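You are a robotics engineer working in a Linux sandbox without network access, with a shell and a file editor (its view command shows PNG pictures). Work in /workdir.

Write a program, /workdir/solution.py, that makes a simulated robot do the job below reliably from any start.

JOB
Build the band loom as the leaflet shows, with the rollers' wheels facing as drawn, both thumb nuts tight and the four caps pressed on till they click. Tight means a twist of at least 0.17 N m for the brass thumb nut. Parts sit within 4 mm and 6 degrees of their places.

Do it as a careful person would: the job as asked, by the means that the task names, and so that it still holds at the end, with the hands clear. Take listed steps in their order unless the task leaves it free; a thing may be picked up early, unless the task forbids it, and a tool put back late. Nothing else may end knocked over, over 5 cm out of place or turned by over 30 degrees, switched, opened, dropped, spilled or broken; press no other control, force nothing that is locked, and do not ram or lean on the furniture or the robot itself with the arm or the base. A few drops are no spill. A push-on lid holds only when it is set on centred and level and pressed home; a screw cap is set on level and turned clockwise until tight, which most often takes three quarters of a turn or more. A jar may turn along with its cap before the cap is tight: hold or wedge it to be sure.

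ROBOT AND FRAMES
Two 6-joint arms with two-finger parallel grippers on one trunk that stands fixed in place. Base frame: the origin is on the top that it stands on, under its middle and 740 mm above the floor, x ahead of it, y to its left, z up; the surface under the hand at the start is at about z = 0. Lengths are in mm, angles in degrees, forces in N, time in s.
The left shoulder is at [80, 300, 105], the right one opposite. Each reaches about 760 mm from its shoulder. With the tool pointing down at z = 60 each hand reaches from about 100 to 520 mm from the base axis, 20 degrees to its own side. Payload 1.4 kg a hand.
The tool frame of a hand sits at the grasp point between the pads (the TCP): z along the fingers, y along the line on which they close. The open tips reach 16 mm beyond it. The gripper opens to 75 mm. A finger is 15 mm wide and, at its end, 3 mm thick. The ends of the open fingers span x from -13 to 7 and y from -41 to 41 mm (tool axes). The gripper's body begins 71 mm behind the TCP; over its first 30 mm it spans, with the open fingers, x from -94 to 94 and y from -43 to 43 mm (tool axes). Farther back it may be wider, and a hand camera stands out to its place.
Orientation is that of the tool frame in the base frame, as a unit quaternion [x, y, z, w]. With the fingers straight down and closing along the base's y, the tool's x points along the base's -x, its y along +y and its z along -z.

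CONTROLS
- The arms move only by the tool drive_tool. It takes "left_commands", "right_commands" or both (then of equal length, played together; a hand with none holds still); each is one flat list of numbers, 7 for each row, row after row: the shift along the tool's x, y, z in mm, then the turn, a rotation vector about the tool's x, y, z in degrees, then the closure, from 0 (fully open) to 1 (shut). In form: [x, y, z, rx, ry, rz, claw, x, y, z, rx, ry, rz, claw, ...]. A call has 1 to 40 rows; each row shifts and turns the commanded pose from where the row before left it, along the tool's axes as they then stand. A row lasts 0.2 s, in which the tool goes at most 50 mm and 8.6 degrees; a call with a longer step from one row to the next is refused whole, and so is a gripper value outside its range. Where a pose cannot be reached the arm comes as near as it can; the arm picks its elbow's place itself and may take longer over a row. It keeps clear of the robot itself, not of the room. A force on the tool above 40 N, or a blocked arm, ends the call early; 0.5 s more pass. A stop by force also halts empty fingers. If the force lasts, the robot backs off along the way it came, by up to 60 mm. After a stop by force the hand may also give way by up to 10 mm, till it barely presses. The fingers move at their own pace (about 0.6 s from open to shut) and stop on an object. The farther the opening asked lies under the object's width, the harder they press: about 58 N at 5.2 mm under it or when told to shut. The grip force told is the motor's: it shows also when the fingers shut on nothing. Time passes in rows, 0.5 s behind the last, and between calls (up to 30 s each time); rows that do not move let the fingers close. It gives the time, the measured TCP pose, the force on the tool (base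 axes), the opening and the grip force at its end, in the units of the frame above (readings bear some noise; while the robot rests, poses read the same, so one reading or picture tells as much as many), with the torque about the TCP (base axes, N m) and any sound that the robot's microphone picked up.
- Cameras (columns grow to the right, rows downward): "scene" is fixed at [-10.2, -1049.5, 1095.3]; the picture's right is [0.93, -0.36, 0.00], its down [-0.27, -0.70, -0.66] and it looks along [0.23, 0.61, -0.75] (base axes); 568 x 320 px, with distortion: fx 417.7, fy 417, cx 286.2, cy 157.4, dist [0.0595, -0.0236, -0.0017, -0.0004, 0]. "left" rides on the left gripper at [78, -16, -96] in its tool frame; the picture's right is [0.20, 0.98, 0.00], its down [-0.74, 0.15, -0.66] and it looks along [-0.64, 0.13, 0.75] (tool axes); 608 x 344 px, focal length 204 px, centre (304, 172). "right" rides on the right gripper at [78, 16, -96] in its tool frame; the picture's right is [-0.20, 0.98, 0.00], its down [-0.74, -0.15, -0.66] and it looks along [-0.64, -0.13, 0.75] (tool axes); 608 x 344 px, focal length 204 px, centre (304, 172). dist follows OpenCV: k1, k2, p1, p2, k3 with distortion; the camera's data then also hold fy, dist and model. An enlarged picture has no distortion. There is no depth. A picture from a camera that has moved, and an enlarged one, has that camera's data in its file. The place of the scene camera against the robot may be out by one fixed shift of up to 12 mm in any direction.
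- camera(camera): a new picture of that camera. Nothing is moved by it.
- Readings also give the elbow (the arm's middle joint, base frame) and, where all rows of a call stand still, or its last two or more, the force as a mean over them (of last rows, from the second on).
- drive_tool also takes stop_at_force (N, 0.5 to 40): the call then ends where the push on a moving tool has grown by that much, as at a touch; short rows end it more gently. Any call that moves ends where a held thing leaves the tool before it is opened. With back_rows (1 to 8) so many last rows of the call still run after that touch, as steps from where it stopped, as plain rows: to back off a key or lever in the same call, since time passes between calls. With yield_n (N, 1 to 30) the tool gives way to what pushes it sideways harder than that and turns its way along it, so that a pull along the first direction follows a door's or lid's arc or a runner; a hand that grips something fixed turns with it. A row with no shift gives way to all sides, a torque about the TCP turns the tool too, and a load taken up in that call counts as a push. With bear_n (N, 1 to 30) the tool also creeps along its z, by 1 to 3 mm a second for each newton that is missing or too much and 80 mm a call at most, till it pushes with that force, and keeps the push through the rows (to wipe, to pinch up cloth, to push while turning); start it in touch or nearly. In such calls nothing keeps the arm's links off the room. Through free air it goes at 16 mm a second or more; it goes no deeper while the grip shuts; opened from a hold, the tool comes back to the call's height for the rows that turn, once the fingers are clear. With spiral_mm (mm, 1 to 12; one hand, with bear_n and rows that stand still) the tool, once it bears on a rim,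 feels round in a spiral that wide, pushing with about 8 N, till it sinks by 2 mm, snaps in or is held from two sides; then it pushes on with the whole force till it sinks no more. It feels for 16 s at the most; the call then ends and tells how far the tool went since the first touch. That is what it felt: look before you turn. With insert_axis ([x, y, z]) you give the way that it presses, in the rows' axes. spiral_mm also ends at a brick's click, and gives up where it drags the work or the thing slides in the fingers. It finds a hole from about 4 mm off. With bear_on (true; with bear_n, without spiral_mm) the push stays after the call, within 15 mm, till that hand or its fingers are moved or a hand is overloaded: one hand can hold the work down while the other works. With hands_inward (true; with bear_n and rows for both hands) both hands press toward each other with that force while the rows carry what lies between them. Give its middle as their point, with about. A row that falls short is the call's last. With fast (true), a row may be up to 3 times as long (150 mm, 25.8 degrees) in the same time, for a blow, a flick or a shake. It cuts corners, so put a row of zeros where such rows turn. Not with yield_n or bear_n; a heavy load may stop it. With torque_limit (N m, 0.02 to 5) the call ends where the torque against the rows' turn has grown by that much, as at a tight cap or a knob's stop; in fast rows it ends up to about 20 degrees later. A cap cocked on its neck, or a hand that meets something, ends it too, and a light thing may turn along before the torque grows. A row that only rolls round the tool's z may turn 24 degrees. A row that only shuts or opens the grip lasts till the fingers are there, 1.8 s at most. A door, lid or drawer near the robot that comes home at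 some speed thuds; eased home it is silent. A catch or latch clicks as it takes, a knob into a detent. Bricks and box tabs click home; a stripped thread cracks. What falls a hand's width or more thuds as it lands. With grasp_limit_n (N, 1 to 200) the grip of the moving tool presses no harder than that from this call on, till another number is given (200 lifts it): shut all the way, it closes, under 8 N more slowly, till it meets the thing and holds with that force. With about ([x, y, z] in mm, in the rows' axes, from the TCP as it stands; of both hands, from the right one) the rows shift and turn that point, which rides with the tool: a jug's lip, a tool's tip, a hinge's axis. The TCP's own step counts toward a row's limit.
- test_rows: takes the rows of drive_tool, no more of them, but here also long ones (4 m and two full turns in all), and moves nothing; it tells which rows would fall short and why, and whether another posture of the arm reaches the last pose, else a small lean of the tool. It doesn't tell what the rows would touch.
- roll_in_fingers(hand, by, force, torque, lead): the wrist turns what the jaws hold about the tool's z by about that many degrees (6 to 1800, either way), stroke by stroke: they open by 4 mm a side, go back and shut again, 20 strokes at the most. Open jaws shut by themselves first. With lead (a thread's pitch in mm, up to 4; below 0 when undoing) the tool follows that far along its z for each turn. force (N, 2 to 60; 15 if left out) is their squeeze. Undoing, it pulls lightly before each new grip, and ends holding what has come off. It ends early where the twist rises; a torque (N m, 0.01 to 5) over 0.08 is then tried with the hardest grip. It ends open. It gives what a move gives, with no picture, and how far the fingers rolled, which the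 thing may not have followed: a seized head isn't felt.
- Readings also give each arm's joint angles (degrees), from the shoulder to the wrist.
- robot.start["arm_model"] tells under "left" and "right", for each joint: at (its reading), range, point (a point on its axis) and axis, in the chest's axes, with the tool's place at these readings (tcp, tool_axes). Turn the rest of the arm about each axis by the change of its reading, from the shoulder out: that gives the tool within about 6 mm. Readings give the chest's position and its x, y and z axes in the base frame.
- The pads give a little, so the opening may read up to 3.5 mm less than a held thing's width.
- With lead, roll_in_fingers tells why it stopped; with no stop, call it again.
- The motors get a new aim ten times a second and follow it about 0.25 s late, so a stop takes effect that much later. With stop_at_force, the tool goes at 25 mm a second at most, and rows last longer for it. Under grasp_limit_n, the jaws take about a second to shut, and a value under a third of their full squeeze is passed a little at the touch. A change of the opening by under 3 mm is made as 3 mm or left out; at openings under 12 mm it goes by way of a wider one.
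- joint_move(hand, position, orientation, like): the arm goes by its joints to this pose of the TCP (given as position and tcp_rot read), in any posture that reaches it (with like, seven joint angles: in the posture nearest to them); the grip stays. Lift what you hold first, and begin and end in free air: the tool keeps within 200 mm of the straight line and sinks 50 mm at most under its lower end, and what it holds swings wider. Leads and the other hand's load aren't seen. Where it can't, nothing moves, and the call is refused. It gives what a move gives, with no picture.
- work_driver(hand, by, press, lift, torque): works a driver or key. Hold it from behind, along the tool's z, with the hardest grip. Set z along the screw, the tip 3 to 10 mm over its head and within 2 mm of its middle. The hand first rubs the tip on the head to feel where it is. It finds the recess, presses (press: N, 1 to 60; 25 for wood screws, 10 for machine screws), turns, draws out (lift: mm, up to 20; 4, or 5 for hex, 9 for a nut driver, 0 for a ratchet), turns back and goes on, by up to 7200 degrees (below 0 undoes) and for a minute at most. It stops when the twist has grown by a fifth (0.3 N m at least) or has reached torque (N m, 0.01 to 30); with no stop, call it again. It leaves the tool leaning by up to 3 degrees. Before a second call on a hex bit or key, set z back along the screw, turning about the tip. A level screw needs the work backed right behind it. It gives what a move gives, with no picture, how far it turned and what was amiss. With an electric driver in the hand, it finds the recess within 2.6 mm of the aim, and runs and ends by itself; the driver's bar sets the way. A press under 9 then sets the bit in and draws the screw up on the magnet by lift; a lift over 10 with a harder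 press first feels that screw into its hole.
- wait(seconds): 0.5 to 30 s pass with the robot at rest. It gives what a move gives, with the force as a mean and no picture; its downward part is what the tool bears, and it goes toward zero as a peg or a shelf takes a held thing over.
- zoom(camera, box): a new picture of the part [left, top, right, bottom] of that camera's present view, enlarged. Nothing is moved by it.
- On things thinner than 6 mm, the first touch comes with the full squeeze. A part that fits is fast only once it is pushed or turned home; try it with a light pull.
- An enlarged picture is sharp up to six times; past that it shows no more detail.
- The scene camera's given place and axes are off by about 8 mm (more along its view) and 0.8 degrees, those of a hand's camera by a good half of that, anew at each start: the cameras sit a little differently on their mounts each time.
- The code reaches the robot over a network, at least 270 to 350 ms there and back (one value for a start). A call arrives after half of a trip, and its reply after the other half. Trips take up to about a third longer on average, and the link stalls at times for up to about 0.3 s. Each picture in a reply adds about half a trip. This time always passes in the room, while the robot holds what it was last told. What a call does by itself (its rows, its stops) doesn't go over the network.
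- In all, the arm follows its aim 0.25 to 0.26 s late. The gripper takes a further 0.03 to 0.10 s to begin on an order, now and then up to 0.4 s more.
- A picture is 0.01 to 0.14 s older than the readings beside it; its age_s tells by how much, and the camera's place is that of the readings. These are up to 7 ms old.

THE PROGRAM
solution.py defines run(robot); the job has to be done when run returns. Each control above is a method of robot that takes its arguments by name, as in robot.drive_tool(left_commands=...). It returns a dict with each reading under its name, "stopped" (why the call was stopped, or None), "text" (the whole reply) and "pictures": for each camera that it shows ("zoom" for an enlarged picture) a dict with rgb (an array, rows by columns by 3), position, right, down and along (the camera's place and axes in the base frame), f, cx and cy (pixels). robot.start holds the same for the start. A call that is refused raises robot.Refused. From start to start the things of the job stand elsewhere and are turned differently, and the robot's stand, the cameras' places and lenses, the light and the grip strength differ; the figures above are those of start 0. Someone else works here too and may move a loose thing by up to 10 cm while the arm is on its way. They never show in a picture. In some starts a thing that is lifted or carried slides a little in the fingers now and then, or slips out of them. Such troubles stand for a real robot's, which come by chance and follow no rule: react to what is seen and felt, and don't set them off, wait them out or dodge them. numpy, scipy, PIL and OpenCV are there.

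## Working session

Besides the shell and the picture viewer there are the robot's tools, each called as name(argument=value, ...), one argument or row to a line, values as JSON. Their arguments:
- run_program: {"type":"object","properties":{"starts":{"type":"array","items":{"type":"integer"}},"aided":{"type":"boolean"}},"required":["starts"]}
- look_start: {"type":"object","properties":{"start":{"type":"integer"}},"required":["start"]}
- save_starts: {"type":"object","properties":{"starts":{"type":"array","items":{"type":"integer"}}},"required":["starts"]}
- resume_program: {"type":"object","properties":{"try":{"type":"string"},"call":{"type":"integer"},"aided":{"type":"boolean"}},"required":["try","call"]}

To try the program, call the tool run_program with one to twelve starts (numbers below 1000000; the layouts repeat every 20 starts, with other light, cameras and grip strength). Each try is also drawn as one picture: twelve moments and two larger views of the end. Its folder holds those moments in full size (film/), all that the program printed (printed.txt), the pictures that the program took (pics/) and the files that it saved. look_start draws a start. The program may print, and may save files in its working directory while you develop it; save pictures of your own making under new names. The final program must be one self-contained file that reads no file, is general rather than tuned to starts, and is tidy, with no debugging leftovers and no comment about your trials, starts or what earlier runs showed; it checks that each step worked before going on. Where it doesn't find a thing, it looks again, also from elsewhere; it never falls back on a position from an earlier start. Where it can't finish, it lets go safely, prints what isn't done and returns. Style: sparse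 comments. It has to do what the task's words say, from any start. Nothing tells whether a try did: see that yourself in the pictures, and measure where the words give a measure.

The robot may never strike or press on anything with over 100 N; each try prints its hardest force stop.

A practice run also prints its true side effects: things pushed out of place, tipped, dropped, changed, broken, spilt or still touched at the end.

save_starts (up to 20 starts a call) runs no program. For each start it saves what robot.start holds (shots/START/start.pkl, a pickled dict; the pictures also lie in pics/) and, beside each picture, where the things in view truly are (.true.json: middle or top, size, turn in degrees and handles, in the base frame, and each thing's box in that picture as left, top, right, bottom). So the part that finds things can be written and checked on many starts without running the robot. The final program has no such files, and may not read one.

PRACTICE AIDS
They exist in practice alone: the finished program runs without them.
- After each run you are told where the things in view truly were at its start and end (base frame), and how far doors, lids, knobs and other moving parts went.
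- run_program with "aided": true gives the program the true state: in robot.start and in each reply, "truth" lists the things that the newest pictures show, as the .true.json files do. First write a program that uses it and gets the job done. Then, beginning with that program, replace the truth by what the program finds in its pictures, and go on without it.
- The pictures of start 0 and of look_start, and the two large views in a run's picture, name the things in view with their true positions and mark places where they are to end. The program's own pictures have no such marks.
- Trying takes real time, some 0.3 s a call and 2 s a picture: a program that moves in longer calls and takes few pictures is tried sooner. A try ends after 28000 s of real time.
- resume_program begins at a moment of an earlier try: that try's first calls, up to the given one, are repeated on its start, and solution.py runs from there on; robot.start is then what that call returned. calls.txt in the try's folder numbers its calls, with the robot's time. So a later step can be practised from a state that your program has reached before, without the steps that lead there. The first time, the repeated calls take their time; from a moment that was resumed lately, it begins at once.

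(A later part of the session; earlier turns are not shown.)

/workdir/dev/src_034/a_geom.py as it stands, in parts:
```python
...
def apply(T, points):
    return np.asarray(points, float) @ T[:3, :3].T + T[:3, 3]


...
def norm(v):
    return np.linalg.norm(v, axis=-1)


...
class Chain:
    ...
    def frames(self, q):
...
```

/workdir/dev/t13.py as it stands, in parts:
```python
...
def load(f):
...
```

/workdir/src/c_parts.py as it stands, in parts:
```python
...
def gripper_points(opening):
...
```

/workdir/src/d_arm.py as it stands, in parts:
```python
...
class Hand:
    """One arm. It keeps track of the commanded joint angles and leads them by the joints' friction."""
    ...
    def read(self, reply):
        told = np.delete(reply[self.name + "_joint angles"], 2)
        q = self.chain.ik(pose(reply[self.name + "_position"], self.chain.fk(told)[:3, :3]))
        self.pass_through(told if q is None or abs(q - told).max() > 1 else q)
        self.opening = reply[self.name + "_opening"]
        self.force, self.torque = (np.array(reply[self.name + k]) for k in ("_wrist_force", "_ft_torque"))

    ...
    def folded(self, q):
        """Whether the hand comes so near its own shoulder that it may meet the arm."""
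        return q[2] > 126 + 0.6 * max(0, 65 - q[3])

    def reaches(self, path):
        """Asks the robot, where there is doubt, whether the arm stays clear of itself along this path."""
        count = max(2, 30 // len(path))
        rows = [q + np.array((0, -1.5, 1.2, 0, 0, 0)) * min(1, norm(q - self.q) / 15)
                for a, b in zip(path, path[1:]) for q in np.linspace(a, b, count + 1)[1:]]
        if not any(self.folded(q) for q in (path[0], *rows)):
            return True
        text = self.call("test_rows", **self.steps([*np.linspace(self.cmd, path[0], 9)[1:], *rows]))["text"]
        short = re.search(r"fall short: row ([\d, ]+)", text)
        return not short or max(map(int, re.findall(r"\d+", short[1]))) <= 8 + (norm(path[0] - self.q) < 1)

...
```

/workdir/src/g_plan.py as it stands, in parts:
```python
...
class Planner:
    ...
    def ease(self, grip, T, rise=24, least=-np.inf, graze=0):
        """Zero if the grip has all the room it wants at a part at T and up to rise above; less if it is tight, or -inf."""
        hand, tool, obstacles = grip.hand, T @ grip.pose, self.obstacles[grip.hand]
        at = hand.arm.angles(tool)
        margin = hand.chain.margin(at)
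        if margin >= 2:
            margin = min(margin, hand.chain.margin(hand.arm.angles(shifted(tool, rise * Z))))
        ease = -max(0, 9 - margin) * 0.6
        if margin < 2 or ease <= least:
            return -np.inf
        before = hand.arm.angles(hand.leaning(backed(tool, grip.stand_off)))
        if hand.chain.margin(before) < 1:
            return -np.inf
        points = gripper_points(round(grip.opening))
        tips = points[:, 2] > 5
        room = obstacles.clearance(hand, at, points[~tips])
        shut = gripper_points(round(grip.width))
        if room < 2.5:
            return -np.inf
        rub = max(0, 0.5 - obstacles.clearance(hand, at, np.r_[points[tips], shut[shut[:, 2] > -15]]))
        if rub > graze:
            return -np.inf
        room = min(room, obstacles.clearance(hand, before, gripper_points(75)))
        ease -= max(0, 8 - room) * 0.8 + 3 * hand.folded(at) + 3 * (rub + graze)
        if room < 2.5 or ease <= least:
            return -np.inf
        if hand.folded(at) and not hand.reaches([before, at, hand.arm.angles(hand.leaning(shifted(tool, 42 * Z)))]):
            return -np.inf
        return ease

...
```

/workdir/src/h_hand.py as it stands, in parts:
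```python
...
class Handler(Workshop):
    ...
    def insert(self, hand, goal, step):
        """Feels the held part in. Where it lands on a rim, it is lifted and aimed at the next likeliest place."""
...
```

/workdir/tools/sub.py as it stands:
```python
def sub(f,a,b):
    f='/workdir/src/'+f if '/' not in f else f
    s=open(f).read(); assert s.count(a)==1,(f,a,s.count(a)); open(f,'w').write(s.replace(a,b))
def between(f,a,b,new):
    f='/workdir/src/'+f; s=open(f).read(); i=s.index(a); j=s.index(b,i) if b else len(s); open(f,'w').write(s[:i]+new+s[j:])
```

```bash
cd /workdir && cat src/h_hand.py
```

```text
class Stroke:
    """Moves a tool up and down over the pose T, and learns by how much the joints lag on the way down."""

    def __init__(self, hand, T):
        self.hand, self.T, self.asked = hand, T, 0.0
        down = self.angles(0) - self.angles(20)
        self.moving = abs(down) > 0.6
        self.lead = np.sign(down) * hand.FRICTION * self.moving

    def angles(self, height):
        q = self.hand.arm.angles(shifted(self.T, height * Z), self.hand.way)
        if self.hand.chain.margin(q) < -2:
            raise Trouble("out of reach")
        return q

    def offset(self):
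        return ((self.hand.tool - self.T) @ self.hand.in_tool)[:3, 3]

    def height(self):
        return self.offset()[2]

    def miss(self):
        """How far the part's foot is off sideways, at its worst corner."""
        corners = self.hand.load.kind.shape.corners()
        here, there = (apply(T @ self.hand.in_tool, corners) for T in (self.hand.tool, self.T))
        return norm((here - there)[there[:, 2] < there[:, 2].min() + 6, :2]).max()

    def go(self, *heights):
        commands = [self.hand.cmd]
        for height in heights:
            commands += self.hand.rows([commands[-1], self.angles(height) + self.lead], 4.5, 3)
            commands.append(commands[-1])
        self.asked = heights[-1]
        self.hand.send(commands[1:])

    def steer(self, T, gain, yaw=0.0):
        """Takes a new aim, with the part turned by this yaw."""
        self.lead += gain * (self.angles(self.asked) - self.hand.q)
        T = T @ self.hand.in_tool
        self.T = pose(T[:3, 3], rot(Z, yaw) @ T[:3, :3]) @ inv(self.hand.in_tool)
        self.lead = np.where(self.moving, self.lead, self.hand.lead_to(self.angles(self.asked)))
        log("steer", self.height(), "miss", self.miss())

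    def sink(self, depth):
        """Goes down, with a light push, for as long as the part follows."""
        while True:
            before = self.height()
            self.go(max(before - 11, -depth))
            log("  sink", before, self.height(), self.miss(), self.hand.force)
            if self.asked == -depth or before - self.height() < 2.5:
                return

    def press(self, force):
        q = self.angles(0)
        q = q + force * self.hand.bearing(q)
        self.hand.send(self.hand.rows([self.hand.cmd, q], 4.5, 3) + [q])

    def click(self, most):
        """Presses harder and harder, and eases off again, till a click is heard."""
        for force in (*range(11, most, 3), 8):
            if not self.hand.clicked:
                self.press(force)
                log("  press", force, self.hand.force, self.hand.clicked)
        return self.hand.clicked


class Search:
    """How likely it is that a hole lies at each place round the aim, which is least sure along the line of sight."""
    PLACES = grid((-3, 3), (-3, 3), 0.4)

    def __init__(self, sight):
        along = sight * (1, 1, 0) / norm(sight[:2])
        self.chance = np.exp(-0.5 * ((self.PLACES @ along / 1.3) ** 2 + (self.PLACES @ np.cross(Z, along) / 0.7) ** 2))

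    def near(self, place):
        return np.exp(-norm(self.PLACES - place) ** 2)

    def likeliest(self):
        return max([np.zeros(3), *self.PLACES], key=lambda place: self.near(place) @ self.chance)

    def failed(self, wanted, landed):
        passed = np.max([self.near(place) for place in np.linspace(wanted, landed, 5)], axis=0)
        self.chance *= (1 - 0.7 * self.near(landed)) * (1 - 0.3 * passed)


class Handler(Workshop):
    """Picks parts up, carries them and feels them into their places."""

    def sight_part(self, hand, part, shift, turn):
        """Corrects the pose of a part that lies before the hand, unless it is hidden; marks it as lost if it isn't there."""
        kind, T, covers = part.kind, part.pose, self.things(part)
        if Obstacles(covers).cover(hand.tool @ hand.mount, kind.top(T)) > 0.7:
            return False
        view = hand.look(apply(T, kind.shape.corners() + shift * np.sign(kind.shape.corners())))
        for wide in (False, True):
            if wide:
                middle, yaws = apply(T, kind.mark) * (1, 1, 0), np.arange(-24, 25, 8)
                T = match(view, kind, pose(T[2, 3] * Z, T[:3, :3]), middle, 24, covers, yaws)[1]
                if T is None:
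                    break
            fit = fit_lying(view, kind, T, shift, turn, covers)
            colour, _ = colour_match(view, kind, fit.pose, covers)
            log("part", kind.name, round(fit.score, 2), fit.count, round(colour, 2), untwist(inv(part.pose) @ view.camera @ fit.pose), show=(view, fit))
            if fit.score > 0.68 and colour > 0.4 or fit.score > 0.92 and fit.count > 40:
                part.pose = view.camera @ fit.pose
                return True
        part.lost = True
        raise Trouble(f"the {kind.name} is not where it was")

    def sight_load(self, view, level=np.inf):
        """Measures how the held part sits in the fingers, where it may have slid.

        level says how far over a rim the part is; once inside, too little of it shows to measure it afresh."""
        hand, hidden = view.hand, view.hidden(self.things())
        if not hand.holds(hand.hold.width):
            raise Trouble(f"the {hand.load.kind.name} is not held as it should be")

        def fit_from(T, slack):
            spread = adjoint(inv(T)) @ np.diag([2.5 * slack, 0.5, 2.5 * slack, 0.7, 3 * slack, 0.7])
            return Fit(view.pictures, hand.load.kind.shape, inv(hand.mount) @ T, spread, hidden)

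        fit, wide = fit_from(hand.in_tool, 0.6 if level > -4 else 0.15), fit_from(hand.in_tool, 2.5)
        margin = 0.03 + 3 / max(fit.count, 15)
        fit = wide if wide.score > fit.score + margin else fit
        if level > 15 and hand.slide():
            slid = max(wide, *(fit_from(hand.slid(drop), 0.8) for drop in (4, 8, 12)), key=lambda fit: fit.quality)
            fit = slid if slid.quality > fit.quality + 0.012 and slid.count > max(25, 0.7 * fit.count) else fit
        guesses = [hand.slid(drop, turn) for drop in np.arange(0, 1.4 * hand.slide(), 9) for turn in (0, -15, 15)]
        for T in (inv(hand.hold.pose), *guesses):
            if fit.score < 0.9:
                slid = fit_from(T, 2)
                fit = slid if slid.score > max(fit.score + margin, 0.8) and slid.count > 15 else fit
        log("load", round(fit.score, 2), fit.count, untwist(hand.mount @ fit.pose @ inv(hand.in_tool)), show=(view, fit))
        if fit.score < (0.55 if hand.load.kind in (GREEN, RED) else 0.65):
            raise Trouble(f"the {hand.load.kind.name} is not seen in the fingers")
        hand.in_tool = hand.mount @ fit.pose

    def load_points(self, hand):
        return apply(hand.tool @ hand.in_tool, hand.load.kind.shape.corners())

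    def pick(self, part, grip):
        hand, planned = grip.hand, part.pose
        part.tried.append(grip)
        self.latest = part
        self.park(self.hands[hand is self.left])
        self.travel(hand, hand.angles(backed(planned @ grip.approach, grip.stand_off)), 75)
        seen = self.sight_part(hand, part, 5, 4)
        if gap(planned, part.pose)[0] > 12 or gap(planned, part.pose)[1] > 12:
            raise Trouble(f"the {part.kind.name} lies otherwise than planned")
        hand.sync()
        hand.line(backed(part.pose @ grip.approach, grip.stand_off - 15))
        seen |= self.sight_part(hand, part, *(2, 2) if seen else (5, 4))
        T = part.pose @ grip.approach
        hand.line(backed(T, grip.stand_off - 18), opening=grip.opening)
        hand.line(backed(T, 1.5))
        there = hand.settle(T, 0.8, 0.6) or hand.settle(T, 3.5, 3)
        log("settled", gap(hand.tool, T))
        part.lost = not seen
        if not there:
            raise Trouble(f"the fingers can't get round the {part.kind.name}")
        hand.set_opening(0)
        centred = inv(grip.pose)
        part.pose = T @ centred
        log("shut", hand.opening, untwist(inv(T) @ hand.tool))
        if not hand.holds(grip.width):
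            self.let_go(hand, grip)
            raise Trouble(f"the fingers missed the {part.kind.name}")
        hand.load, hand.hold, part.lost = part, grip, False
        self.left.clicked = self.right.clicked = False
        hand.in_tool = shifted(centred, (inv(hand.tool) @ part.pose - centred)[:3, 3] * (1, 0, 1))
        hand.line(shifted(hand.tool, (40 + hand.slide()) * Z))
        self.sight_load(hand.look(self.load_points(hand)))

    def hover(self, hand, T, height):
        """Carries the held part to above T, so high that it hits nothing should it slide down in the fingers."""
        self.travel(hand, hand.angles(shifted(T @ inv(hand.in_tool), (height + max(25, 12 + hand.slide())) * Z)))
        hand.sync()

    def let_go(self, hand, grip):
        hand.relax()
        hand.load = None
        hand.set_opening(grip.opening)
        hand.line(backed(hand.tool, grip.stand_off))

    def set_down(self, hand, T):
        """Stands the held part on the table."""
        part = hand.load
        self.hover(hand, T, 5)
        self.sight_load(hand.look(self.load_points(hand)))
        stroke = Stroke(hand, T @ inv(hand.in_tool))
        stroke.go(20, 8)
        stroke.steer(stroke.T, 0.8)
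        stroke.go(-5)
        log("down", stroke.height())
        stands = hand.tool @ hand.in_tool
        part.pose = flat(*stands[:2, 3], T[2, 3], yaw_of(stands @ inv(T))) @ pose(R=T[:3, :3])
        self.let_go(hand, hand.hold)
        part.tried = []
        self.sight_part(hand, part, 3, 3)

    def aim(self, hand, goal, level=np.inf):
        """Looks at the base and the held part together; gives the tool's pose that puts the part at the goal."""
        around = apply(self.base, goal[:3, 3] * (1, 1, 0) + block((-45, 45), (-45, 45), (DECK,)))
        view = hand.look(np.r_[self.load_points(hand), around])
        self.sight_load(view, level)
        base = self.sight_base(view)
        log("off", untwist(inv(base @ goal) @ hand.tool @ hand.in_tool))
        return base @ goal @ inv(hand.in_tool)

    def insert(self, hand, goal, step):
        """Feels the held part in. Where it lands on a rim, it is lifted and aimed at the next likeliest place."""
        self.hover(hand, self.base @ goal, step.entry)
        stroke, level, presses = Stroke(hand, self.aim(hand, goal)), step.entry, 0
        search, drift, landed = Search((stroke.T @ hand.in_tool - stroke.T @ hand.mount)[:3, 3]), np.zeros(3), np.zeros(3)
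        for k in range(24):
            jammed = level < step.entry - 11
            wanted = 0.6 * landed + self.random.normal(size=3) * (0.4, 0.4, 0) if jammed else search.likeliest()
            stroke.T = shifted(stroke.T, wanted + drift)
            stroke.go(*level + np.array((18, 6) if level > step.entry - 3 else (8, 4)))
            T = shifted(self.aim(hand, goal, stroke.height() - step.entry), wanted + drift)
            stroke.steer(T, 0.8 if k < 2 else 0.5, self.random.normal() * (0.6 if jammed else np.clip(0.06 * (k - 3), 0, 0.4)))
            if stroke.miss() > 1.5 + norm(drift) and k % 4 < 3:
                continue
            stroke.sink(step.depth)
            if 3 < stroke.height() - step.entry < hand.slide():  # it has landed early, so it hangs lower than was seen
                hand.in_tool = hand.slid(stroke.height() - step.entry)
            stroke.T = self.aim(hand, goal, min(stroke.height() - step.entry, 0))
            level, landed = min(stroke.height(), step.entry), stroke.offset() * (1, 1, 0)
            log("sunk", level, wanted, landed, drift)
            if level < -4 and step.kind not in (NUT, CAP):
                hand.in_tool = inv(hand.hold.pose)
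                raise Trouble(f"the {step.kind.name} has not met the bottom")
            if level < step.inside:
                presses += 1
                if step.kind is not CAP or stroke.click(min(21 + 3 * presses, 36)):
                    return stroke
            search.failed(wanted, landed)
            drift = np.clip(0.8 * drift - 0.4 * (landed - wanted), -1, 1)
        raise Trouble(f"the {hand.load.kind.name} does not go in")

    def sight_fitted(self, hand, part, least=0.6):
        """Measures a built-in part against the base: (its pose on the base, its pose as seen)."""
        kind = part.kind
        view = hand.look(apply(self.place_of(part), kind.shape.corners() * 1.3))
        base, hidden = self.sight_base(view), view.hidden(self.things(part))

        def fit_from(T, *spread):
            return Fit(view.pictures, kind.shape, inv(view.camera) @ base @ T, resting_spread(T, *spread), hidden)

        fit = fit_from(part.goal, 1.2, 0.01 if kind is NUT else 1, 3, 1.2)
        if fit.score < 0.9:
            cocked = [shifted(part.goal, 7 * Z) @ pose(R=rot(axis, a)) for axis, a in ((X, 0), *itertools.product((X, Y), (-18, 18)))]
            other = max((fit_from(T, 3, 2, 5, 6) for T in cocked), key=lambda fit: fit.score)
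            fit = other if other.score > fit.score + 0.1 and other.count > 0.7 * fit.count else fit
        seen = view.camera @ fit.pose
        log("fitted", kind.name, fit.score, fit.count, untwist(inv(base) @ seen), show=(view, fit))
        if fit.score < least - 0.08 * (kind in (GREEN, RED)):
            part.pose, part.goal, part.lost = self.place_of(part), None, True
            raise Trouble(f"the {kind.name} is not in its place")
        return inv(base) @ seen, seen
```

```bash
cd /workdir && cat src/a_geom.py | sed -n 95,222p; grep -n "def gripper_shape" -A32 src/c_parts.py
```

```text
    def __init__(self, model, chest):
        T, points, axes = np.eye(4), [], []
        for i, zero in ((0, 0), (1, 0), (3, 90), (4, 90), (5, 90), (6, 0)):
            axis, point = T[:3, :3] @ model["axis"][i], apply(T, model["point"][i])
            points.append(point + chest)
            axes.append(axis)
            R = rot(axis, zero - model["at"][i])
            T = pose(point - R @ point, R) @ T
        self.sign = np.sign(axes[0][2])
        self.foot = points[0] * (1, 1, 0)
        wrist = np.array([points[5][0], points[0][1], points[4][2]])
        joints = [self.foot, points[1], points[2], points[3], wrist, apply(T, model["tcp"]) + chest]
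        self.links = np.diff(joints, axis=0) * (1, 0, 1)
        self.range = np.delete(np.array(model["range"], float), 2, axis=0)

    def frames(self, q):
        s = self.sign
        turns = [rot(Z, s * q[0]), rot(Y, q[1]), rot(Y, q[2] - 90), rot(Y, q[3] - 90),
                 rot(X, s * (90 - q[4])) @ rot(Z, -s * q[5])]
        R, points = np.eye(3), [self.foot]
        for turn, link in zip(turns, self.links):
            R = R @ turn
            points.append(points[-1] + R @ link)
        return np.array(points), pose(points[-1], R @ DOWN)

    def fk(self, q):
        return self.frames(q)[1]

    def jacobian(self, q):
        """Twist of the tool, in its own frame, for one degree of each joint."""
        back = inv(self.fk(q))
        return np.array([untwist(back @ self.fk(q + 0.01 * e)) for e in np.eye(6)]).T / 0.01

    def ik(self, T):
        s, (shoulder, upper, fore, drop, tool) = self.sign, self.links
        R = T[:3, :3] @ DOWN
        wrist = T[:3, 3] - R @ tool - self.foot
        yaw = np.degrees(np.arctan2(wrist[1], wrist[0]))
        R = rot(Z, -yaw) @ R
        pitch = np.degrees(np.arctan2(R[0, 2], R[2, 2]))
        side = np.degrees(np.arcsin(np.clip(-R[1, 2], -1, 1)))
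        roll = np.degrees(np.arctan2(R[1, 0], R[1, 1]))
        r, _, h = rot(Z, -yaw) @ wrist - rot(Y, pitch) @ drop - shoulder
        a, b, c = norm(upper), norm(fore), np.hypot(r, h)
        if not abs(a - b) + 1 < c < a + b - 0.01:
            return None
        lean = np.degrees(np.arctan2(r, h) - np.arccos((a * a + c * c - b * b) / (2 * a * c)))
        bend = np.degrees(np.arccos((c * c - a * a - b * b) / (2 * a * b)) + np.arctan2(fore[2], fore[0]))
        return np.array([s * yaw, lean, bend, pitch + 180 - lean - bend, 90 - s * side, -s * roll])

    def margin(self, q):
        """Degrees left to the nearest joint stop; the stretched elbow counts as one."""
        if q is None:
            return -90.0
        return min((q - self.range[:, 0]).min(), (self.range[:, 1] - q).min(), (q[2] - 25) / 2)


class Kinematics:
    """Where a tool truly is at given joint readings: the chain, corrected by fitted errors.

    The errors are the foot's place, the joints' zeros, their play, their sag and the tool's seat."""
    USUAL = np.array([(0, 0, -8, 0, 0, 0), (0, -0.6, -0.3, 0, 0, 0), (-0.15, 0, -0.015, -0.01, -0.045, -0.035),
                      (0, 0.3, 0.4, 0.15, 0, 0), (0, 0, -2.5, 0, 0, 0)]).ravel()
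    SPREAD = np.array([(15, 12, 6, 0.8, 0.8, 1), (2, 1, 1, 4, 3.5, 2), (0.03, 0.02, 0.02, 0.02, 0.03, 0.03),
                       (0.01, 0.4, 0.4, 0.3, 0.01, 0.01), (0.7, 0.7, 1.5, 0.2, 0.2, 0.2)]).ravel()

    def __init__(self, chain):
        self.chain = chain
        self.set(np.zeros(30))

    def set(self, x):
        self.x = x
        foot, self.zero, self.play, self.sag, seat = (self.USUAL + x * self.SPREAD).reshape(5, 6)
        self.foot, self.seat = pose(self.chain.foot) @ twist(foot) @ pose(-self.chain.foot), twist(seat)

    def levers(self, q):
        r = norm((self.chain.frames(q)[0] - self.chain.foot)[:, :2])
        return np.array([0, r[4] - r[1], r[4] - r[2], (r[4] + r[5]) / 2 - r[3], 0, 0]) / 300

    def true_angles(self, q, way):
        return q + self.zero + self.play * way + self.sag * self.levers(q)

    def tool(self, q, way=0):
        return self.foot @ self.chain.fk(self.true_angles(q, way)) @ self.seat

    def angles(self, T, way=0):
        q = self.chain.ik(inv(self.foot) @ T @ inv(self.seat))
        return None if q is None else 2 * (q - self.zero) - self.true_angles(q - self.zero, way) + self.zero

    def slopes(self, q, way):
        """Twist of the tool, in its own frame, for one unit of each error."""
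        J = self.chain.jacobian(self.true_angles(q, way))
        foot = adjoint(inv(self.tool(q, way)) @ pose(self.chain.foot))
        return np.c_[foot, J, J * way, J * self.levers(q), np.eye(6)] * self.SPREAD


class Calibration:
    """Fits both arms' errors and the place of the loom's base to all views of that base."""
    FLOOR = np.diag([0.3, 0.3, 0.3, 0.08, 0.08, 0.08]) ** 2

    def __init__(self, arms, base):
        self.arms, self.base, self.views, self.cov = arms, base, [], np.eye(63)

    def slopes(self, arm, q, way, in_tool):
        J = np.zeros((6, 63))
        k = 30 * self.arms.index(arm)
        J[:, k:k + 30] = adjoint(inv(in_tool)) @ arm.slopes(q, way)
        J[(0, 1, 5), (60, 61, 62)] = (-30, -30, -5)
        return J

    def doubt(self, arm, q, way):
        """Covariance of the base's place as the tool would see it now."""
        J = self.slopes(arm, q, way, inv(arm.tool(q, way)) @ self.base)
        return J @ self.cov @ J.T + self.FLOOR

    def add(self, arm, q, way, in_tool, cov):
        self.views.append((arm, q, way, in_tool, np.linalg.inv(np.linalg.cholesky(0.5 * cov + self.FLOOR))))
        for _ in range(3):
            H, g = np.eye(63), np.r_[self.arms[0].x, self.arms[1].x, 0, 0, 0]
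            for arm, q, way, in_tool, W in self.views:
                J = W @ self.slopes(arm, q, way, in_tool)
                r = W @ untwist(inv(self.base) @ arm.tool(q, way) @ in_tool)
                H, g = H + J.T @ J, g + J.T @ r
            self.cov = np.linalg.inv(H)
            step = -self.cov @ g
            for k, arm in enumerate(self.arms):
                arm.set(arm.x + step[30 * k:30 * k + 30])
            self.base = self.base @ flat(30 * step[60], 30 * step[61], 0, 5 * step[62])
120:def gripper_shape(opening):
121-    shape = Shape().solid(block((-94, 8), (-43, 43), (-101, -68)))
122-    for s, k in itertools.product((1, -1), range(3)):
123-        shape.solid([(x, s * (opening / 2 + y), z) for z, back, thick in FINGER[k:k + 2] for x in (back, 6.5)
124-                     for y in (0, thick)])
125-    return shape
126-
127-
128-@functools.lru_cache(200)
129-def gripper_points(opening):
130-    points = [block(np.linspace(-94, 10, 6), np.linspace(-45, 45, 5), (-71,)), block((-94, -44, 10), (-45, 0, 45), (-101,)),
131-              block((-94, -44, -6), (-38, 38), (-130, -160, -190)), block((72, 100), (-30, -10, 10, 30), (-92, -118)),
132-              block((15, 35, 55), (-14, 14), (-105,))]
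133-    for z in (15, 8, 0, -10, -20, -31, -42, -54):
134-        back, thick = (np.interp(-z, -FINGER[:, 0], FINGER[:, k]) for k in (1, 2))
135-        ys = np.outer((1, -1), (opening / 2, opening / 2 + thick)).ravel()
136-        points.append(block(np.linspace(back, 7, 2 + int(-back / 9)), ys, (z,)))
137-    return np.concatenate(points)
```

```bash
cd /workdir && cat src/f_shop.py
```

```text
PARKED = np.array([-45, -18, 98, 72, 90, 0.0])
TABLE = grid((90, 610), (-660, 290), 25, 10)


MAST, RAILS, CRADLES = mast_shape(), rails_shape(), cradles_shape()
RACK_LAYOUT = [(POST, pose((x, y, 54))) for x, y in RACK_POSTS] + [(PACK, pose((-35, 61, 37))), (COMB, pose((49, 71, 47)))]
STOCK = {BAR: 1, NUT: 2, POST: 4, GREEN: 1, RED: 1, CAP: 4, COMB: 1, PACK: 1}


def wall_shape(x, y, lean):
    """Leaflets that lean back from this line."""
    return Shape().solid([(x + lean * z + back, side, z) for back in (0, 400) for side in y for z in (0, 330)])


class Part:
    """A loose part; goal is its place in the base's frame once it has been built in."""

    def __init__(self, kind, T):
        self.kind, self.pose, self.goal, self.lost, self.tried = kind, T, None, False, []


class Workshop:
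    """The two arms and what is known of the table."""

    def __init__(self, robot):
        self.hands = self.left, self.right = Hand(robot, "left"), Hand(robot, "right")
        self.random = np.random.default_rng(1)
        self.calibration = self.rack = self.board = None
        self.mast, self.room, self.parts, self.views = np.eye(4), np.zeros((0, 3)), [], []
        self.unknown = [wall_shape(420, (-900, 900), 0.3), Shape().solid(block((100, 700), (-900, 900), (0, 125))),
                        Shape().solid(block((100, 700), (330, 900), (0, 170)))]
        self.outlooks = {hand: self.sample_outlooks(hand) for hand in self.hands}

    @property
    def base(self):
        return self.calibration.base

    def sample_outlooks(self, hand):
        """High places for the hand to look from, with the camera's pose at each."""
        found = []
        for q in self.random.uniform((-65, -25, 40, 25, 45, -105), (70, 50, 140, 85, 135, 105), (16000, 6)):
            T = hand.chain.fk(q)
            if 170 < T[2, 3] < 270 and 130 < T[0, 3] < 450 and T[2, 2] < -0.68 and (T @ hand.mount)[2, 2] < -0.6:
                found.append((q, T))
        return found

    def place_of(self, part):
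        return part.pose if part.goal is None else self.base @ part.goal

    def built(self):
        return [part for part in self.parts if part.goal is not None]

    def things(self, *but):
        """Shapes and poses of all that is known to lie on the table."""
        things = [(BASE, self.base)] if self.calibration and BASE not in but else []
        for T, shapes in ((self.rack, (RACK.shape, RAILS)), (self.board, (BOARD.shape, CRADLES))):
            things += [(shape, T) for shape in shapes if T is not None]
        return things + [(p.kind.shape, self.place_of(p)) for p in self.parts if p not in (*but, self.left.load, self.right.load) and not p.lost]

    def fence(self):
        """Leaflets and other kits stand all round the loom's things, so only the room where these have lain counts as free."""
        corners = self.room = np.concatenate([apply(T, shape.corners()) for shape, T in self.things()] + [self.room])
        corners = np.r_[corners, corners[:8] + 40 * X]
        right, left = corners[:, 1].min(), corners[:, 1].max()
        self.unknown = [Shape().solid(block((100, 700), (left + near, 1000), (0, high))) for near, high in ((15, 50), (150, 170))]
        self.unknown.append(Shape().solid([(x, right - 45 - 0.6 * z - back, z) for x, back, z in block((400, 800), (0, 400), (0, 330))]))
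        for y in np.arange(-900, 900, 100):
            near = abs(corners[:, 1] - np.clip(y + 50, right, left)) < 170
            self.unknown.append(wall_shape(corners[near, 0].max(initial=420) + 8, (y, y + 100), 0.62))

    def obstacles(self, hand, but=None, parked=False, coming=()):
        other = self.hands[hand is self.left]
        q = PARKED if parked else other.q
        joints, arm, cube = apply(other.arm.foot, other.chain.frames(q)[0]), Shape(), block(*[(-50, 50)] * 3)
        for a, b in zip(joints[:4], joints[1:5]):
            arm.solid(np.r_[a + cube, b + cube])
        arm.solid(apply(other.arm.tool(q), gripper_points(75)))
        return Obstacles(self.things(but) + [(MAST, self.mast), *coming] + [(shape, np.eye(4)) for shape in (arm, *self.unknown)])

    def travel(self, hand, q, opening=None):
        points = gripper_points(round(max(hand.opening, opening or 0)))
        if hand.load:
            corners = apply(hand.in_tool, hand.load.kind.shape.corners())
            points = np.r_[points, corners, corners - hand.slide() * hand.tool[2, :3]]
        hand.sync()
        hand.follow(self.obstacles(hand).route(hand, hand.q, q, points)[1:], opening=opening)

    def park(self, hand):
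        if abs(hand.q - PARKED).max() > 3:
            self.travel(hand, PARKED)

    def seen(self, camera, points, reach):
        """Which points a camera at this pose sees steeply from above, clear of the fingers."""
        P = apply(inv(camera), points)
        u, v = (P[:, :2] / np.maximum(P[:, 2:], 1) * FOCAL).T
        free = (abs(u) < 285) & (abs(v) < 155) & ((v < -45) | (abs(u) > 175 + 0.5 * v))
        return free & (norm(P) < reach) & (camera[2, 3] - points[:, 2] > 0.6 * norm(P))

    def go_look(self, hand, merit):
        """Goes to the outlook of the highest merit that can be reached."""
        obstacles, cameras = self.obstacles(hand), [hand.arm.foot @ T @ hand.mount for _, T in self.outlooks[hand]]
        ranks = [merit(q, camera) - 0.0005 * abs(q - hand.q).max() for (q, _), camera in zip(self.outlooks[hand], cameras)]
        for k in np.argsort(ranks)[::-1]:
            q = self.outlooks[hand][k][0]
            if ranks[k] <= 0:
                break
            if obstacles.clearance(hand, q, gripper_points(75)) > 20:
                try:
                    self.travel(hand, q, None if hand.load else 75)
                except Trouble:
                    continue
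                del self.outlooks[hand][k]
                return True
        return False

    def go_see(self, hand, points):
        """Goes to the outlook from which these points show largest and least hidden."""
        things, middle = Obstacles(self.things()), points.mean(0)

        def size(camera):
            ray = camera[:3, 3] - middle
            across = np.linalg.svd(np.cross(points - middle, ray / norm(ray)), compute_uv=False)
            return 150 * np.sqrt(across[0] * across[1]) / np.linalg.norm(points - middle) / norm(ray)

        self.go_look(hand, lambda q, camera: self.seen(camera, points, 420).all() and (1.1 - things.cover(camera, points)) * size(camera))

    def fit_base(self, view, T, shift, turn, tip=0.5):
        """Fits the base, with the posts that stand in it, starting from the pose T."""
        hand, loom, covers = view.hand, Shape(rounding=0.2).add(BASE, np.eye(4)), self.things(BASE, *self.built())
        for part in self.built():
            if part.kind is POST:
                loom.add(part.kind.shape, part.goal)
            else:
                covers.append((part.kind.shape, T @ part.goal))
        if hand.load:
            covers.append((hand.load.kind.shape, hand.tool @ hand.in_tool))
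        return Fit(view.pictures, loom, inv(view.camera) @ T, np.diag([shift, shift, 6 * tip, tip, tip, turn]), view.hidden(covers))

    def find_base(self, hand):
        """Looks from one place after another till the base is found."""
        area, places = grid((200, 440), (-330, 120), 30, DECK), grid((150, 500), (-340, 130), 8)
        for _ in range(6):
            self.go_look(hand, lambda q, camera: self.seen(camera, area, 430).mean())
            view = hand.look()
            picture, camera, tip = view.pictures[0], view.camera, 0.7 if self.calibration else 2.5
            found = picture.sweep(camera, BASE, np.eye(4), places, np.arange(0, 360, 4), 4, view.blind(picture))
            fits = [self.fit_base(view, flat(*place, yaw + turn), 9, 3, tip) for _, place, yaw in peaks(found, 14, 5) for turn in (0, 180)]
            best = max(fits, key=lambda fit: fit.score * (fit.count > 200))
            best = self.fit_base(view, camera @ best.pose, 4, 1, 0.8)
            log("base", hand.name, round(best.score, 2), best.count, [round(f.score, 2) for f in fits])
            if best.score > 0.78 and best.count > 200:
                T = camera @ best.pose
                T = flat(*T[:2, 3], 0, yaw_of(T))
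                if self.calibration:
                    self.calibration.base = T
                else:
                    self.calibration = Calibration([h.arm for h in self.hands], T)
                    self.calibration.add(hand.arm, view.q, view.way, hand.mount @ best.pose, best.cov)
                return
        raise BaseMoved("the loom's base was not found")

    def sight_base(self, view):
        """Gives the base's pose as this view shows it, and follows the base, which slides easily."""
        for shift, turn, least in ((4, 1.2, 0.8), (14, 5, 0.8), (2, 0.6, 0.62)):
            fit = self.fit_base(view, self.base, shift, turn)
            log("sight", view.hand.name, round(fit.score, 2), fit.count, untwist(inv(self.base) @ view.camera @ fit.pose), show=(view, fit))
            if fit.score > least and fit.count > 60:
                seen = view.camera @ fit.pose
                self.calibration.base = flat(*seen[:2, 3], 0, yaw_of(seen))
                return seen
        raise BaseMoved("the base is not where it was")

    def calibrate(self, hand):
        """Looks at the base from where its seen place is least certain, till it is certain."""
        outline = apply(self.base, grid((-170, 170), (-60, 60), 30, DECK))
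        views = []

        def merit(q, camera):
            share = self.seen(camera, outline, 380).mean()
            return share and share > 0.5 and share * np.trace(self.calibration.doubt(hand.arm, q, 0)[:3, :3]) ** 0.5

        while len(views) < 12 and sum(v[0] is hand.arm for v in self.calibration.views) < 7:
            if not self.go_look(hand, merit):
                break
            view = hand.look()
            spread = np.linalg.cholesky(self.calibration.doubt(hand.arm, view.q, view.way) + np.diag([1, 1, 1, .1, .1, .1]))
            fit = Fit(view.pictures, BASE, inv(view.camera) @ self.base, 1.3 * spread, view.hidden())
            log("calib", hand.name, round(fit.score, 2), fit.count, untwist(inv(self.base) @ view.camera @ fit.pose))
            if fit.score > 0.7 and fit.count > 140:
                self.calibration.add(hand.arm, view.q, view.way, hand.mount @ fit.pose, fit.cov)
            views.append(view)
        return views

    def survey(self, hand, cells, limit=6):
        """Looks till these cells of the table have been seen."""
        views = []
        while len(cells) and len(views) < limit:
            if not self.go_look(hand, lambda q, camera: self.seen(camera, cells, 440).sum() / 100):
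                break
            views.append(hand.look())
            cells = cells[~self.seen(views[-1].camera, cells, 460)]
        return views, cells

    def balance(self, hand, views):
        """Sets a camera's white from the base's wood and the brightness of its pictures."""
        wood, colours = apply(self.base, np.r_[grid((-35, 55), (20, 55), 10, DECK), grid((90, 160), (-25, 25), 10, DECK)]), []
        for view in views:
            picture, P = view.pictures[-1], apply(inv(view.camera), wood)
            pixels = picture.project(P)
            colours += list(picture.sample(pixels[None])[0][picture.inside(pixels) & ~view.hidden()(P)])
        level = 0.95 * np.median([np.percentile(view.pictures[-1].rgb[..., 1], 85) for view in views])
        hand.white = (level * np.median([c / max(c[1], 1) for c in colours], axis=0) / (1.15, 1, 0.75)).astype("f")

    def place_trays(self):
        """Tells the rack, with its upright parts, from the rollers' board."""
        trays, loaded = find_trays(self.views), Shape(rounding=0.2).add(RACK.shape, np.eye(4)).add(RAILS, np.eye(4))
        for kind, T in RACK_LAYOUT:
            loaded.add(kind.shape, T)
        loaded.edges = loaded.edges[::2]
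        near = [[view for view in self.views if norm((view.camera - T)[:2, 3]) < 420] for T in trays]
        fits = []
        for (k, T), turn in itertools.product(enumerate(trays), (0, 180)):
            score, T = fit_in_views(near[k], loaded, T @ flat(0, 0, 0, turn), 6, 2)
            yes, all_ = colour_votes(near[k], PACK.tone, apply(T @ dict(RACK_LAYOUT)[PACK], block((-15, 0, 15), (0,), (10, 25))))
            fits.append((score + 0.3 * yes.sum() / (1 + all_.sum()), T, k))
        log("racks", [round(fit[0], 2) for fit in fits])
        score, rack, k = max(fits, key=lambda fit: fit[0], default=(0, None, 0))
        if score < 0.65 or len(trays) < 2:
            return False
        self.rack, self.board = rack, fit_in_views(near[1 - k], BOARD.shape, trays[1 - k], 6, 2)[1]
        self.parts = [Part(kind, rack @ T) for kind, T in RACK_LAYOUT]
        return True

    def floor(self, places):
        """The height of the table, tray or base under these places."""
        levels = ((self.base, (172, 66), DECK), (self.rack, (85, 145), TRAY_FLOOR), (self.board, (80, 145), TRAY_FLOOR))
        return np.max([height * (abs(apply(inv(T), places)[..., :2]) < size).all(-1) for T, size, height in levels], axis=0)

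    def detect(self, kind, views, rests):
        """Poses at which these views show parts of this kind that are not known yet, the surest first."""
        found, known = [], [self.place_of(p)[:3, 3] for p in self.parts if p.kind is kind and not p.lost]
        limit = apply(self.rack, block((-85, 85), (-145, 145), (0,)))[:, 1].max() + 15
        for view, rest in itertools.product(views, rests):
            height = apply(rest, kind.mark)[2]
            for spot in spots(view, kind, height + 4):
                floor = self.floor(spot) + (4.3 if kind in (GREEN, RED) and self.floor(spot) == TRAY_FLOOR else 0)
                eye = view.camera[:3, 3]
                spot = eye + (spot - eye) * (floor + height - eye[2]) / (spot[2] - eye[2])
                if not (40 < spot[0] < 720 and -800 < spot[1] < limit) or sum(norm(spot - f[2]) < 12 for f in found) > 3:
                    continue
                score, T = match(view, kind, rest, spot * (1, 1, 0) + Z * floor, 7, (), kind.yaws)
                score -= 0.08 * (rest is not kind.rests[0])
                if score > 0.3 and all(norm(T[:3, 3] - other) > 18 for other in known):
                    found.append((score, T[:3, 3], spot, T))
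        merged = []
        for _, place, _, T in peaks(found, 20, 12):
            scores = sorted([f[0] for f in found if norm(f[1] - place) < 14] + [0.3, 0.3])[::-1]
            merged.append((0.6 * scores[0] + 0.25 * scores[1] + 0.15 * scores[2], place, T))
        log("detect", kind.name, [(round(float(s), 2), p.round()) for s, p, _ in peaks(merged, 20, 6)])
        return [T for score, _, T in peaks(merged, 20, 12) if score > 0.45]

    def comb_through(self, kind, views, centre, radius):
        """Tries every place round a centre that shows the kind's colour; this also finds what leans or lies against its like."""
        places, found = grid(centre[0] + radius * np.array([-1, 1]), centre[1] + radius * np.array([-1, 1]), 4), []
        places[:, 2] = self.floor(places)
        for other in self.parts:
            places = places[norm((places - self.place_of(other)[:3, 3])[:, :2]) > 20 * (other.kind is kind and not other.lost)]
        for view, rest in itertools.product(views, kind.rests):
            picture, mark = view.pictures[-1], apply(rest, kind.mark)
            here, centred = places[colour_votes([view], kind.tone, places + mark * Z)[0] > 0], shifted(rest, -mark * (1, 1, 0))
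            hits = picture.sweep(view.camera, kind.shape, centred, here, kind.yaws, 2, view.blind(picture)) if len(here) else []
            for _, spot, yaw in peaks(hits, 15, 3):
                T = flat(*spot, yaw) @ centred
                fit = Fit(view.pictures, kind.shape, inv(view.camera) @ T, resting_spread(T, 4, 6, 4, 7), view.hidden(self.things()))
                colour, share = colour_match(view, kind, fit.pose, self.things())
                found.append((fit.score * colour * min(1, share / 0.6, fit.count / 30), view.camera @ fit.pose))
        log("comb", kind.name, [(round(float(s), 2), T[:3, 3].round(), round(tilt_of(T))) for s, T in sorted(found, key=lambda v: -v[0])[:4]])
        return [T for score, T in sorted(found, key=lambda v: -v[0]) if score > (0.5 if kind.plain else 0.75)]

    def inspect(self, hand, kind, T):
        """Takes a close look at a part found at about T, to tell how it rests."""
        self.go_see(hand, kind.top(T))
        view, place = hand.look(apply(T, 1.6 * kind.shape.corners())), apply(T, kind.mark) * (1, 1, 0)
        found = [match(view, kind, rest, place + self.floor(place) * Z, 6, self.things(), kind.yaws) for rest in kind.rests]
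        log("inspect", [round(float(score), 2) for score, _ in found])
        score, best = max(found, key=lambda v: v[0] + 0.05 * (v is found[0]))
        return best if score > 0.55 else T

    def take_stock(self):
        for kind, count in STOCK.items():
            count -= sum(part.kind is kind for part in self.parts)
            if count > 0:
                self.parts += [Part(kind, T) for T in self.detect(kind, self.views, kind.rests[:1])[:count]]
        return len(self.parts) == sum(STOCK.values())

    def place_mast(self):
        """Finds the robot's trunk among the places that the arms measure."""
        fits = [(Fit(view.pictures, MAST, inv(view.camera), np.diag([14, 14, 2, 0.3, 0.3, 0.01]), view.hidden()), view) for view in self.views]
        fit, view = max(fits, key=lambda v: v[0].count * (v[0].score > 0.9))
        if fit.score > 0.9 and fit.count > 16:
            self.mast = flat(*(view.camera @ fit.pose)[:2, 3], 0, 0)

    def look_round(self, hand, views):
        """Looks at what these views have left unseen of the hand's side of the table."""
        cells = TABLE[(TABLE[:, 1] + 40) * hand.side > -30]
        for view in views:
            cells = cells[~self.seen(view.camera, cells, 440)]
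        self.views += views + self.survey(hand, cells)[0]
        self.park(hand)

    def start_up(self):
        for hand in self.hands:
            self.park(hand)
            for _ in range(4):
                if hand.fit_mount():
                    break
                self.go_look(hand, lambda q, camera: 1 + self.random.random())
            self.park(hand)
        self.find_base(self.right)
        for hand in (self.right, self.left):
            views = self.calibrate(hand)
            self.balance(hand, views)
            self.look_round(hand, views)
        for _ in range(2):
            if (self.rack is not None or self.place_trays()) and self.take_stock():
                break
            for hand in self.hands:
                self.look_round(hand, [])
        if self.rack is None and not self.place_trays():
            raise Trouble("the parts rack and board were not found")
        self.take_stock()
        self.face_board()
        self.place_mast()
        self.fence()
        for kind, count in STOCK.items():
            for _ in range(count - sum(part.kind is kind for part in self.parts)):
                self.parts.append(Part(kind, self.board))
                self.parts[-1].lost = True

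    def face_board(self):
        """Turns the board's pose so that its cradles lie at the rollers' end."""
        rollers = [apply(inv(self.board), part.pose[:3, 3])[1] for part in self.parts if part.kind in (GREEN, RED)]
        self.board = self.board @ flat(0, 0, 0, 180 * (sum(rollers) > 0))
```

```bash
cd /workdir && cat > dev/t54.py <<'E'
exec(open('/workdir/dev/replay.py').read())
class FakeRobot:
    def __init__(s,st): s.start=pickle.load(open(f'/workdir/shots/{st}/start.pkl','rb'))
h=Hand(FakeRobot(0),'right')
B=[[63,-47,141,68,106,73],[60,-41,141,68,104,73],[28,-28,136,70,96,52],[27,-29,138,70,97,53]]
K=[[19,-33,141,69,82,-68],[4,-30,142,71,87,-88],[-25,-16,138,66,89,14],[-5,-25,150,60,90,23],[50,-28,149,55,96,59],[50,-26,148,54,93,-88],[69,-47,134,75,107,79],[-47,-34,147,58,80,90],[30,-20,146,56,88,52],[-18,-31,128,81,98,69]]
print(h.chain.foot)
for tag,L in (('B',B),('ok',K)):
  for q in L:
    q=np.array(q,float); J,T=h.chain.frames(q)
    P=apply(T,gripper_points(75))
    def seg(P,a,b):
        t=np.clip((P-a)@(b-a)/((b-a)@(b-a)),0,1); return norm(P-a-t[:,None]*(b-a))
    d0=seg(P,J[0],J[1]); d1=seg(P,J[1],J[2]); d2=norm(P[:,:2])
    k=d0.argmin()
    print(tag,q,'tcp',T[:3,3].round(),'base %.0f upper %.0f trunk %.0f'%(d0.min(),d1.min(),d2.min()),gripper_points(75)[k],gripper_points(75)[d1.argmin()],'wrist-base %.0f %.0f'%(seg(J[3:5],J[0],J[1]).min(),seg(J[3:5],J[1],J[2]).min()))
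E
python3 dev/t54.py
```

```text
[  60.  -300.1    0. ]
B [ 63. -47. 141.  68. 106.  73.] tcp [ 128. -179.   90.] base 47 upper 47 trunk 139 [  7.  -62.5 -54. ] [  7.  -62.5 -54. ] wrist-base 171 165
B [ 60. -41. 141.  68. 104.  73.] tcp [ 128. -181.   78.] base 47 upper 47 trunk 132 [  7.  -62.5 -54. ] [  7.  -62.5 -54. ] wrist-base 171 165
B [ 28. -28. 136.  70.  96.  52.] tcp [ 166. -224.   76.] base 60 upper 60 trunk 167 [  7.   -58.12 -42.  ] [  7.   -58.12 -42.  ] wrist-base 192 181
B [ 27. -29. 138.  70.  97.  53.] tcp [ 161. -232.   69.] base 51 upper 51 trunk 168 [  7.   -58.12 -42.  ] [  7.   -58.12 -42.  ] wrist-base 183 174
ok [ 19. -33. 141.  69.  82. -68.] tcp [ 183. -276.   63.] base 43 upper 43 trunk 239 [  7.   62.5 -54. ] [  7.   62.5 -54. ] wrist-base 171 164
ok [  4. -30. 142.  71.  87. -88.] tcp [ 186. -327.   56.] base 46 upper 46 trunk 277 [-30.45  62.5  -54.  ] [-30.45  62.5  -54.  ] wrist-base 164 158
ok [-25. -16. 138.  66.  89.  14.] tcp [ 166. -335.   48.] base 49 upper 16 trunk 282 [100. -30. -92.] [100. -30. -92.] wrist-base 187 178
ok [ -5. -25. 150.  60.  90.  23.] tcp [ 143. -290.   17.] base 22 upper 18 trunk 231 [ 72. -30. -92.] [ 72. -30. -92.] wrist-base 139 138
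ok [ 50. -28. 149.  55.  96.  59.] tcp [ 129. -187.   19.] base 56 upper 61 trunk 141 [  7.  -62.5 -54. ] [  7.  -62.5 -54. ] wrist-base 149 148
ok [ 50. -26. 148.  54.  93. -88.] tcp [ 202. -212.   26.] base 79 upper 81 trunk 189 [-39.81  62.5  -54.  ] [-39.81  62.5  -54.  ] wrist-base 154 153
ok [ 69. -47. 134.  75. 107.  79.] tcp [ 116. -175.  122.] base 61 upper 61 trunk 138 [  7.   -58.12 -42.  ] [  7.   -58.12 -42.  ] wrist-base 196 182
ok [-47. -34. 147.  58.  80.  90.] tcp [ 220. -366.   56.] base 71 upper 71 trunk 359 [-58.53 -62.5  -54.  ] [-58.53 -62.5  -54.  ] wrist-base 154 153
ok [ 30. -20. 146.  56.  88.  52.] tcp [ 150. -201.   20.] base 61 upper 64 trunk 155 [  7.  -62.5 -54. ] [  7.  -62.5 -54. ] wrist-base 161 159
ok [-18. -31. 128.  81.  98.  69.] tcp [ 186. -323.  116.] base 66 upper 66 trunk 258 [  7. -43.   0.] [  7. -43.   0.] wrist-base 216 194
```

```bash
cd /workdir && python3 - <<'E'
import sys; sys.path.insert(0,'tools')
from sub import sub
sub('src/d_arm.py','''    def reaches(self, path):''','''    def cramped(self, q):
        """Whether the folded arm also has its camera turned toward the trunk."""
        return q[2] > 132 and q[3] > 62 and q[5] * self.side < -35

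    def reaches(self, path):''')
sub('src/g_plan.py','''3 * hand.folded(at) + 3 * (rub + graze)''','''3 * hand.folded(at) + 12 * hand.cramped(before) + 3 * (rub + graze)''')
E
ls view/scene*.pkl; (python3 dev/t32.py 15 11 0 5 8 10 14 19 > view/dry_a.txt 2>&1 &) ; python3 dev/t32.py 16 4 1 7 9 13 17 029_start3/c81 > view/dry_b.txt 2>&1; sleep 20; cat view/dry_a.txt view/dry_b.txt
```

```text
view/scene0.pkl
view/scene1.pkl
view/scene10.pkl
view/scene11.pkl
view/scene13.pkl
view/scene14.pkl
view/scene15.pkl
view/scene16.pkl
view/scene17.pkl
view/scene19.pkl
view/scene4.pkl
view/scene5.pkl
view/scene7.pkl
view/scene8.pkl
view/scene9.pkl
15 14s bar:R8 nut:R0(r200) nut:R0(r200) pos:L0 pos:L0 pos:R8 pos:R8 gre:R7 red:R8 cap:R8 cap:R8 cap:R8 cap:R8>L48 com:R24 car:L16
11 9s bar:R9 nut:R8(r170) nut:R0(r200) pos:L0 pos:L8 pos:R24 pos:L40 gre:R26 red:R9 cap:R16w>L16 cap:R16 cap:R16 cap:R8 com:L48 car:L16
0 7s bar:R8 nut:R16(r200) nut:R32(r200) pos:L24 pos:L8 pos:R8 pos:R16 gre:R9 red:R9 cap:R24 cap:L16 cap:R0 cap:R24 com:R40 car:L0>R8
5 12s bar:R24 nut:L24(l200) nut:R16(l200) pos:L0 pos:L8 pos:L32 pos:L16 gre:R0>L8 red:R7 cap:L0w>L8 cap:L0 cap:R16 cap:R15 com:L16 car:L0
8 11s bar:R0 nut:R0(r200) nut:R0(r200) pos:L8 pos:R16 pos:R8 pos:R0 gre:R9 red:R8 cap:L16 cap:R0 cap:R8 cap:R8 com:R16 car:L8>R8
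10 8s bar:R0 nut:R24(r200) nut:R0(r200) pos:L16 pos:L8 pos:R8 pos:R8 gre:R8 red:R7 cap:R16 cap:R16 cap:R0 cap:R0 com:R24 car:L0>R8
14 9s bar:R17 nut:R16(l200) nut:R8(l200) pos:L8 pos:L0 pos:R32 pos:L32 gre:R25 red:R8 cap:L8 cap:L0 cap:R8 cap:R8~ com:L24 car:L8
19 8s bar:R8 nut:R0(r200) nut:R0(r200) early(514, -61)r pos:L24 pos:L8 pos:R8 pos:R16 gre:R7 red:R8 cap:R16 cap:R8 cap:R16 cap:R0 com:R32 car:L0>R8
16 8s bar:R0 nut:R0(r200) nut:R0(r200) pos:L8 pos:L8 pos:R16 pos:R16 gre:R15 red:R8 cap:R16 cap:R8 cap:R0 cap:R16 com:R40 car:L0>R8
4 9s bar:R8 nut:R16(r200) nut:R0(r200) pos:L16 pos:L8 pos:R16 pos:R24 gre:R15 red:R9 cap:L24 cap:L24 cap:R0~ cap:R0 com:R48 car:L0>R8
1 9s bar:R8 nut:R0(r200) nut:R0(r200) pos:L8 pos:L8 pos:R16 pos:R16 gre:R16 red:R8 cap:R24 cap:R8 cap:R16 cap:R15 com:R40 car:L0>R8
7 9s bar:R0 nut:R8(r200) nut:R0(r200) pos:L8 pos:R24 pos:R16 pos:R8 gre:R9 red:R9 cap:R16 cap:R8 cap:R0 cap:R0 com:R24 car:L0>R8
9 7s bar:R8 nut:R8(r200) nut:R0(r200) pos:L8 pos:L8 pos:R24 pos:L40 gre:R24 red:R8 cap:R24 cap:R16 cap:R1 cap:R0 com:L48 car:L16
13 9s bar:R8 nut:L16(r190) nut:R0(r200) pos:L8 pos:L8 pos:R24 pos:R32 gre:R24 red:R8 cap:R8>L16 cap:L8 cap:R0 cap:R0 com:L48 car:L16
17 9s bar:R0 nut:R0(r200) nut:R0(r200) pos:L16 pos:L8 pos:R8 pos:R16 gre:R8 red:R8 cap:R8 cap:R8 cap:R24 cap:R8 com:R32 car:L0>R8
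029_start3/c81 10s bar:R7 nut:R16(r200) nut:R0(r200) pos:L16 pos:L8 pos:R8 pos:R16 gre:R15 red:R8 cap:R16 cap:R16 cap:R8 cap:R8~ com:R32 car:L0>R8
```

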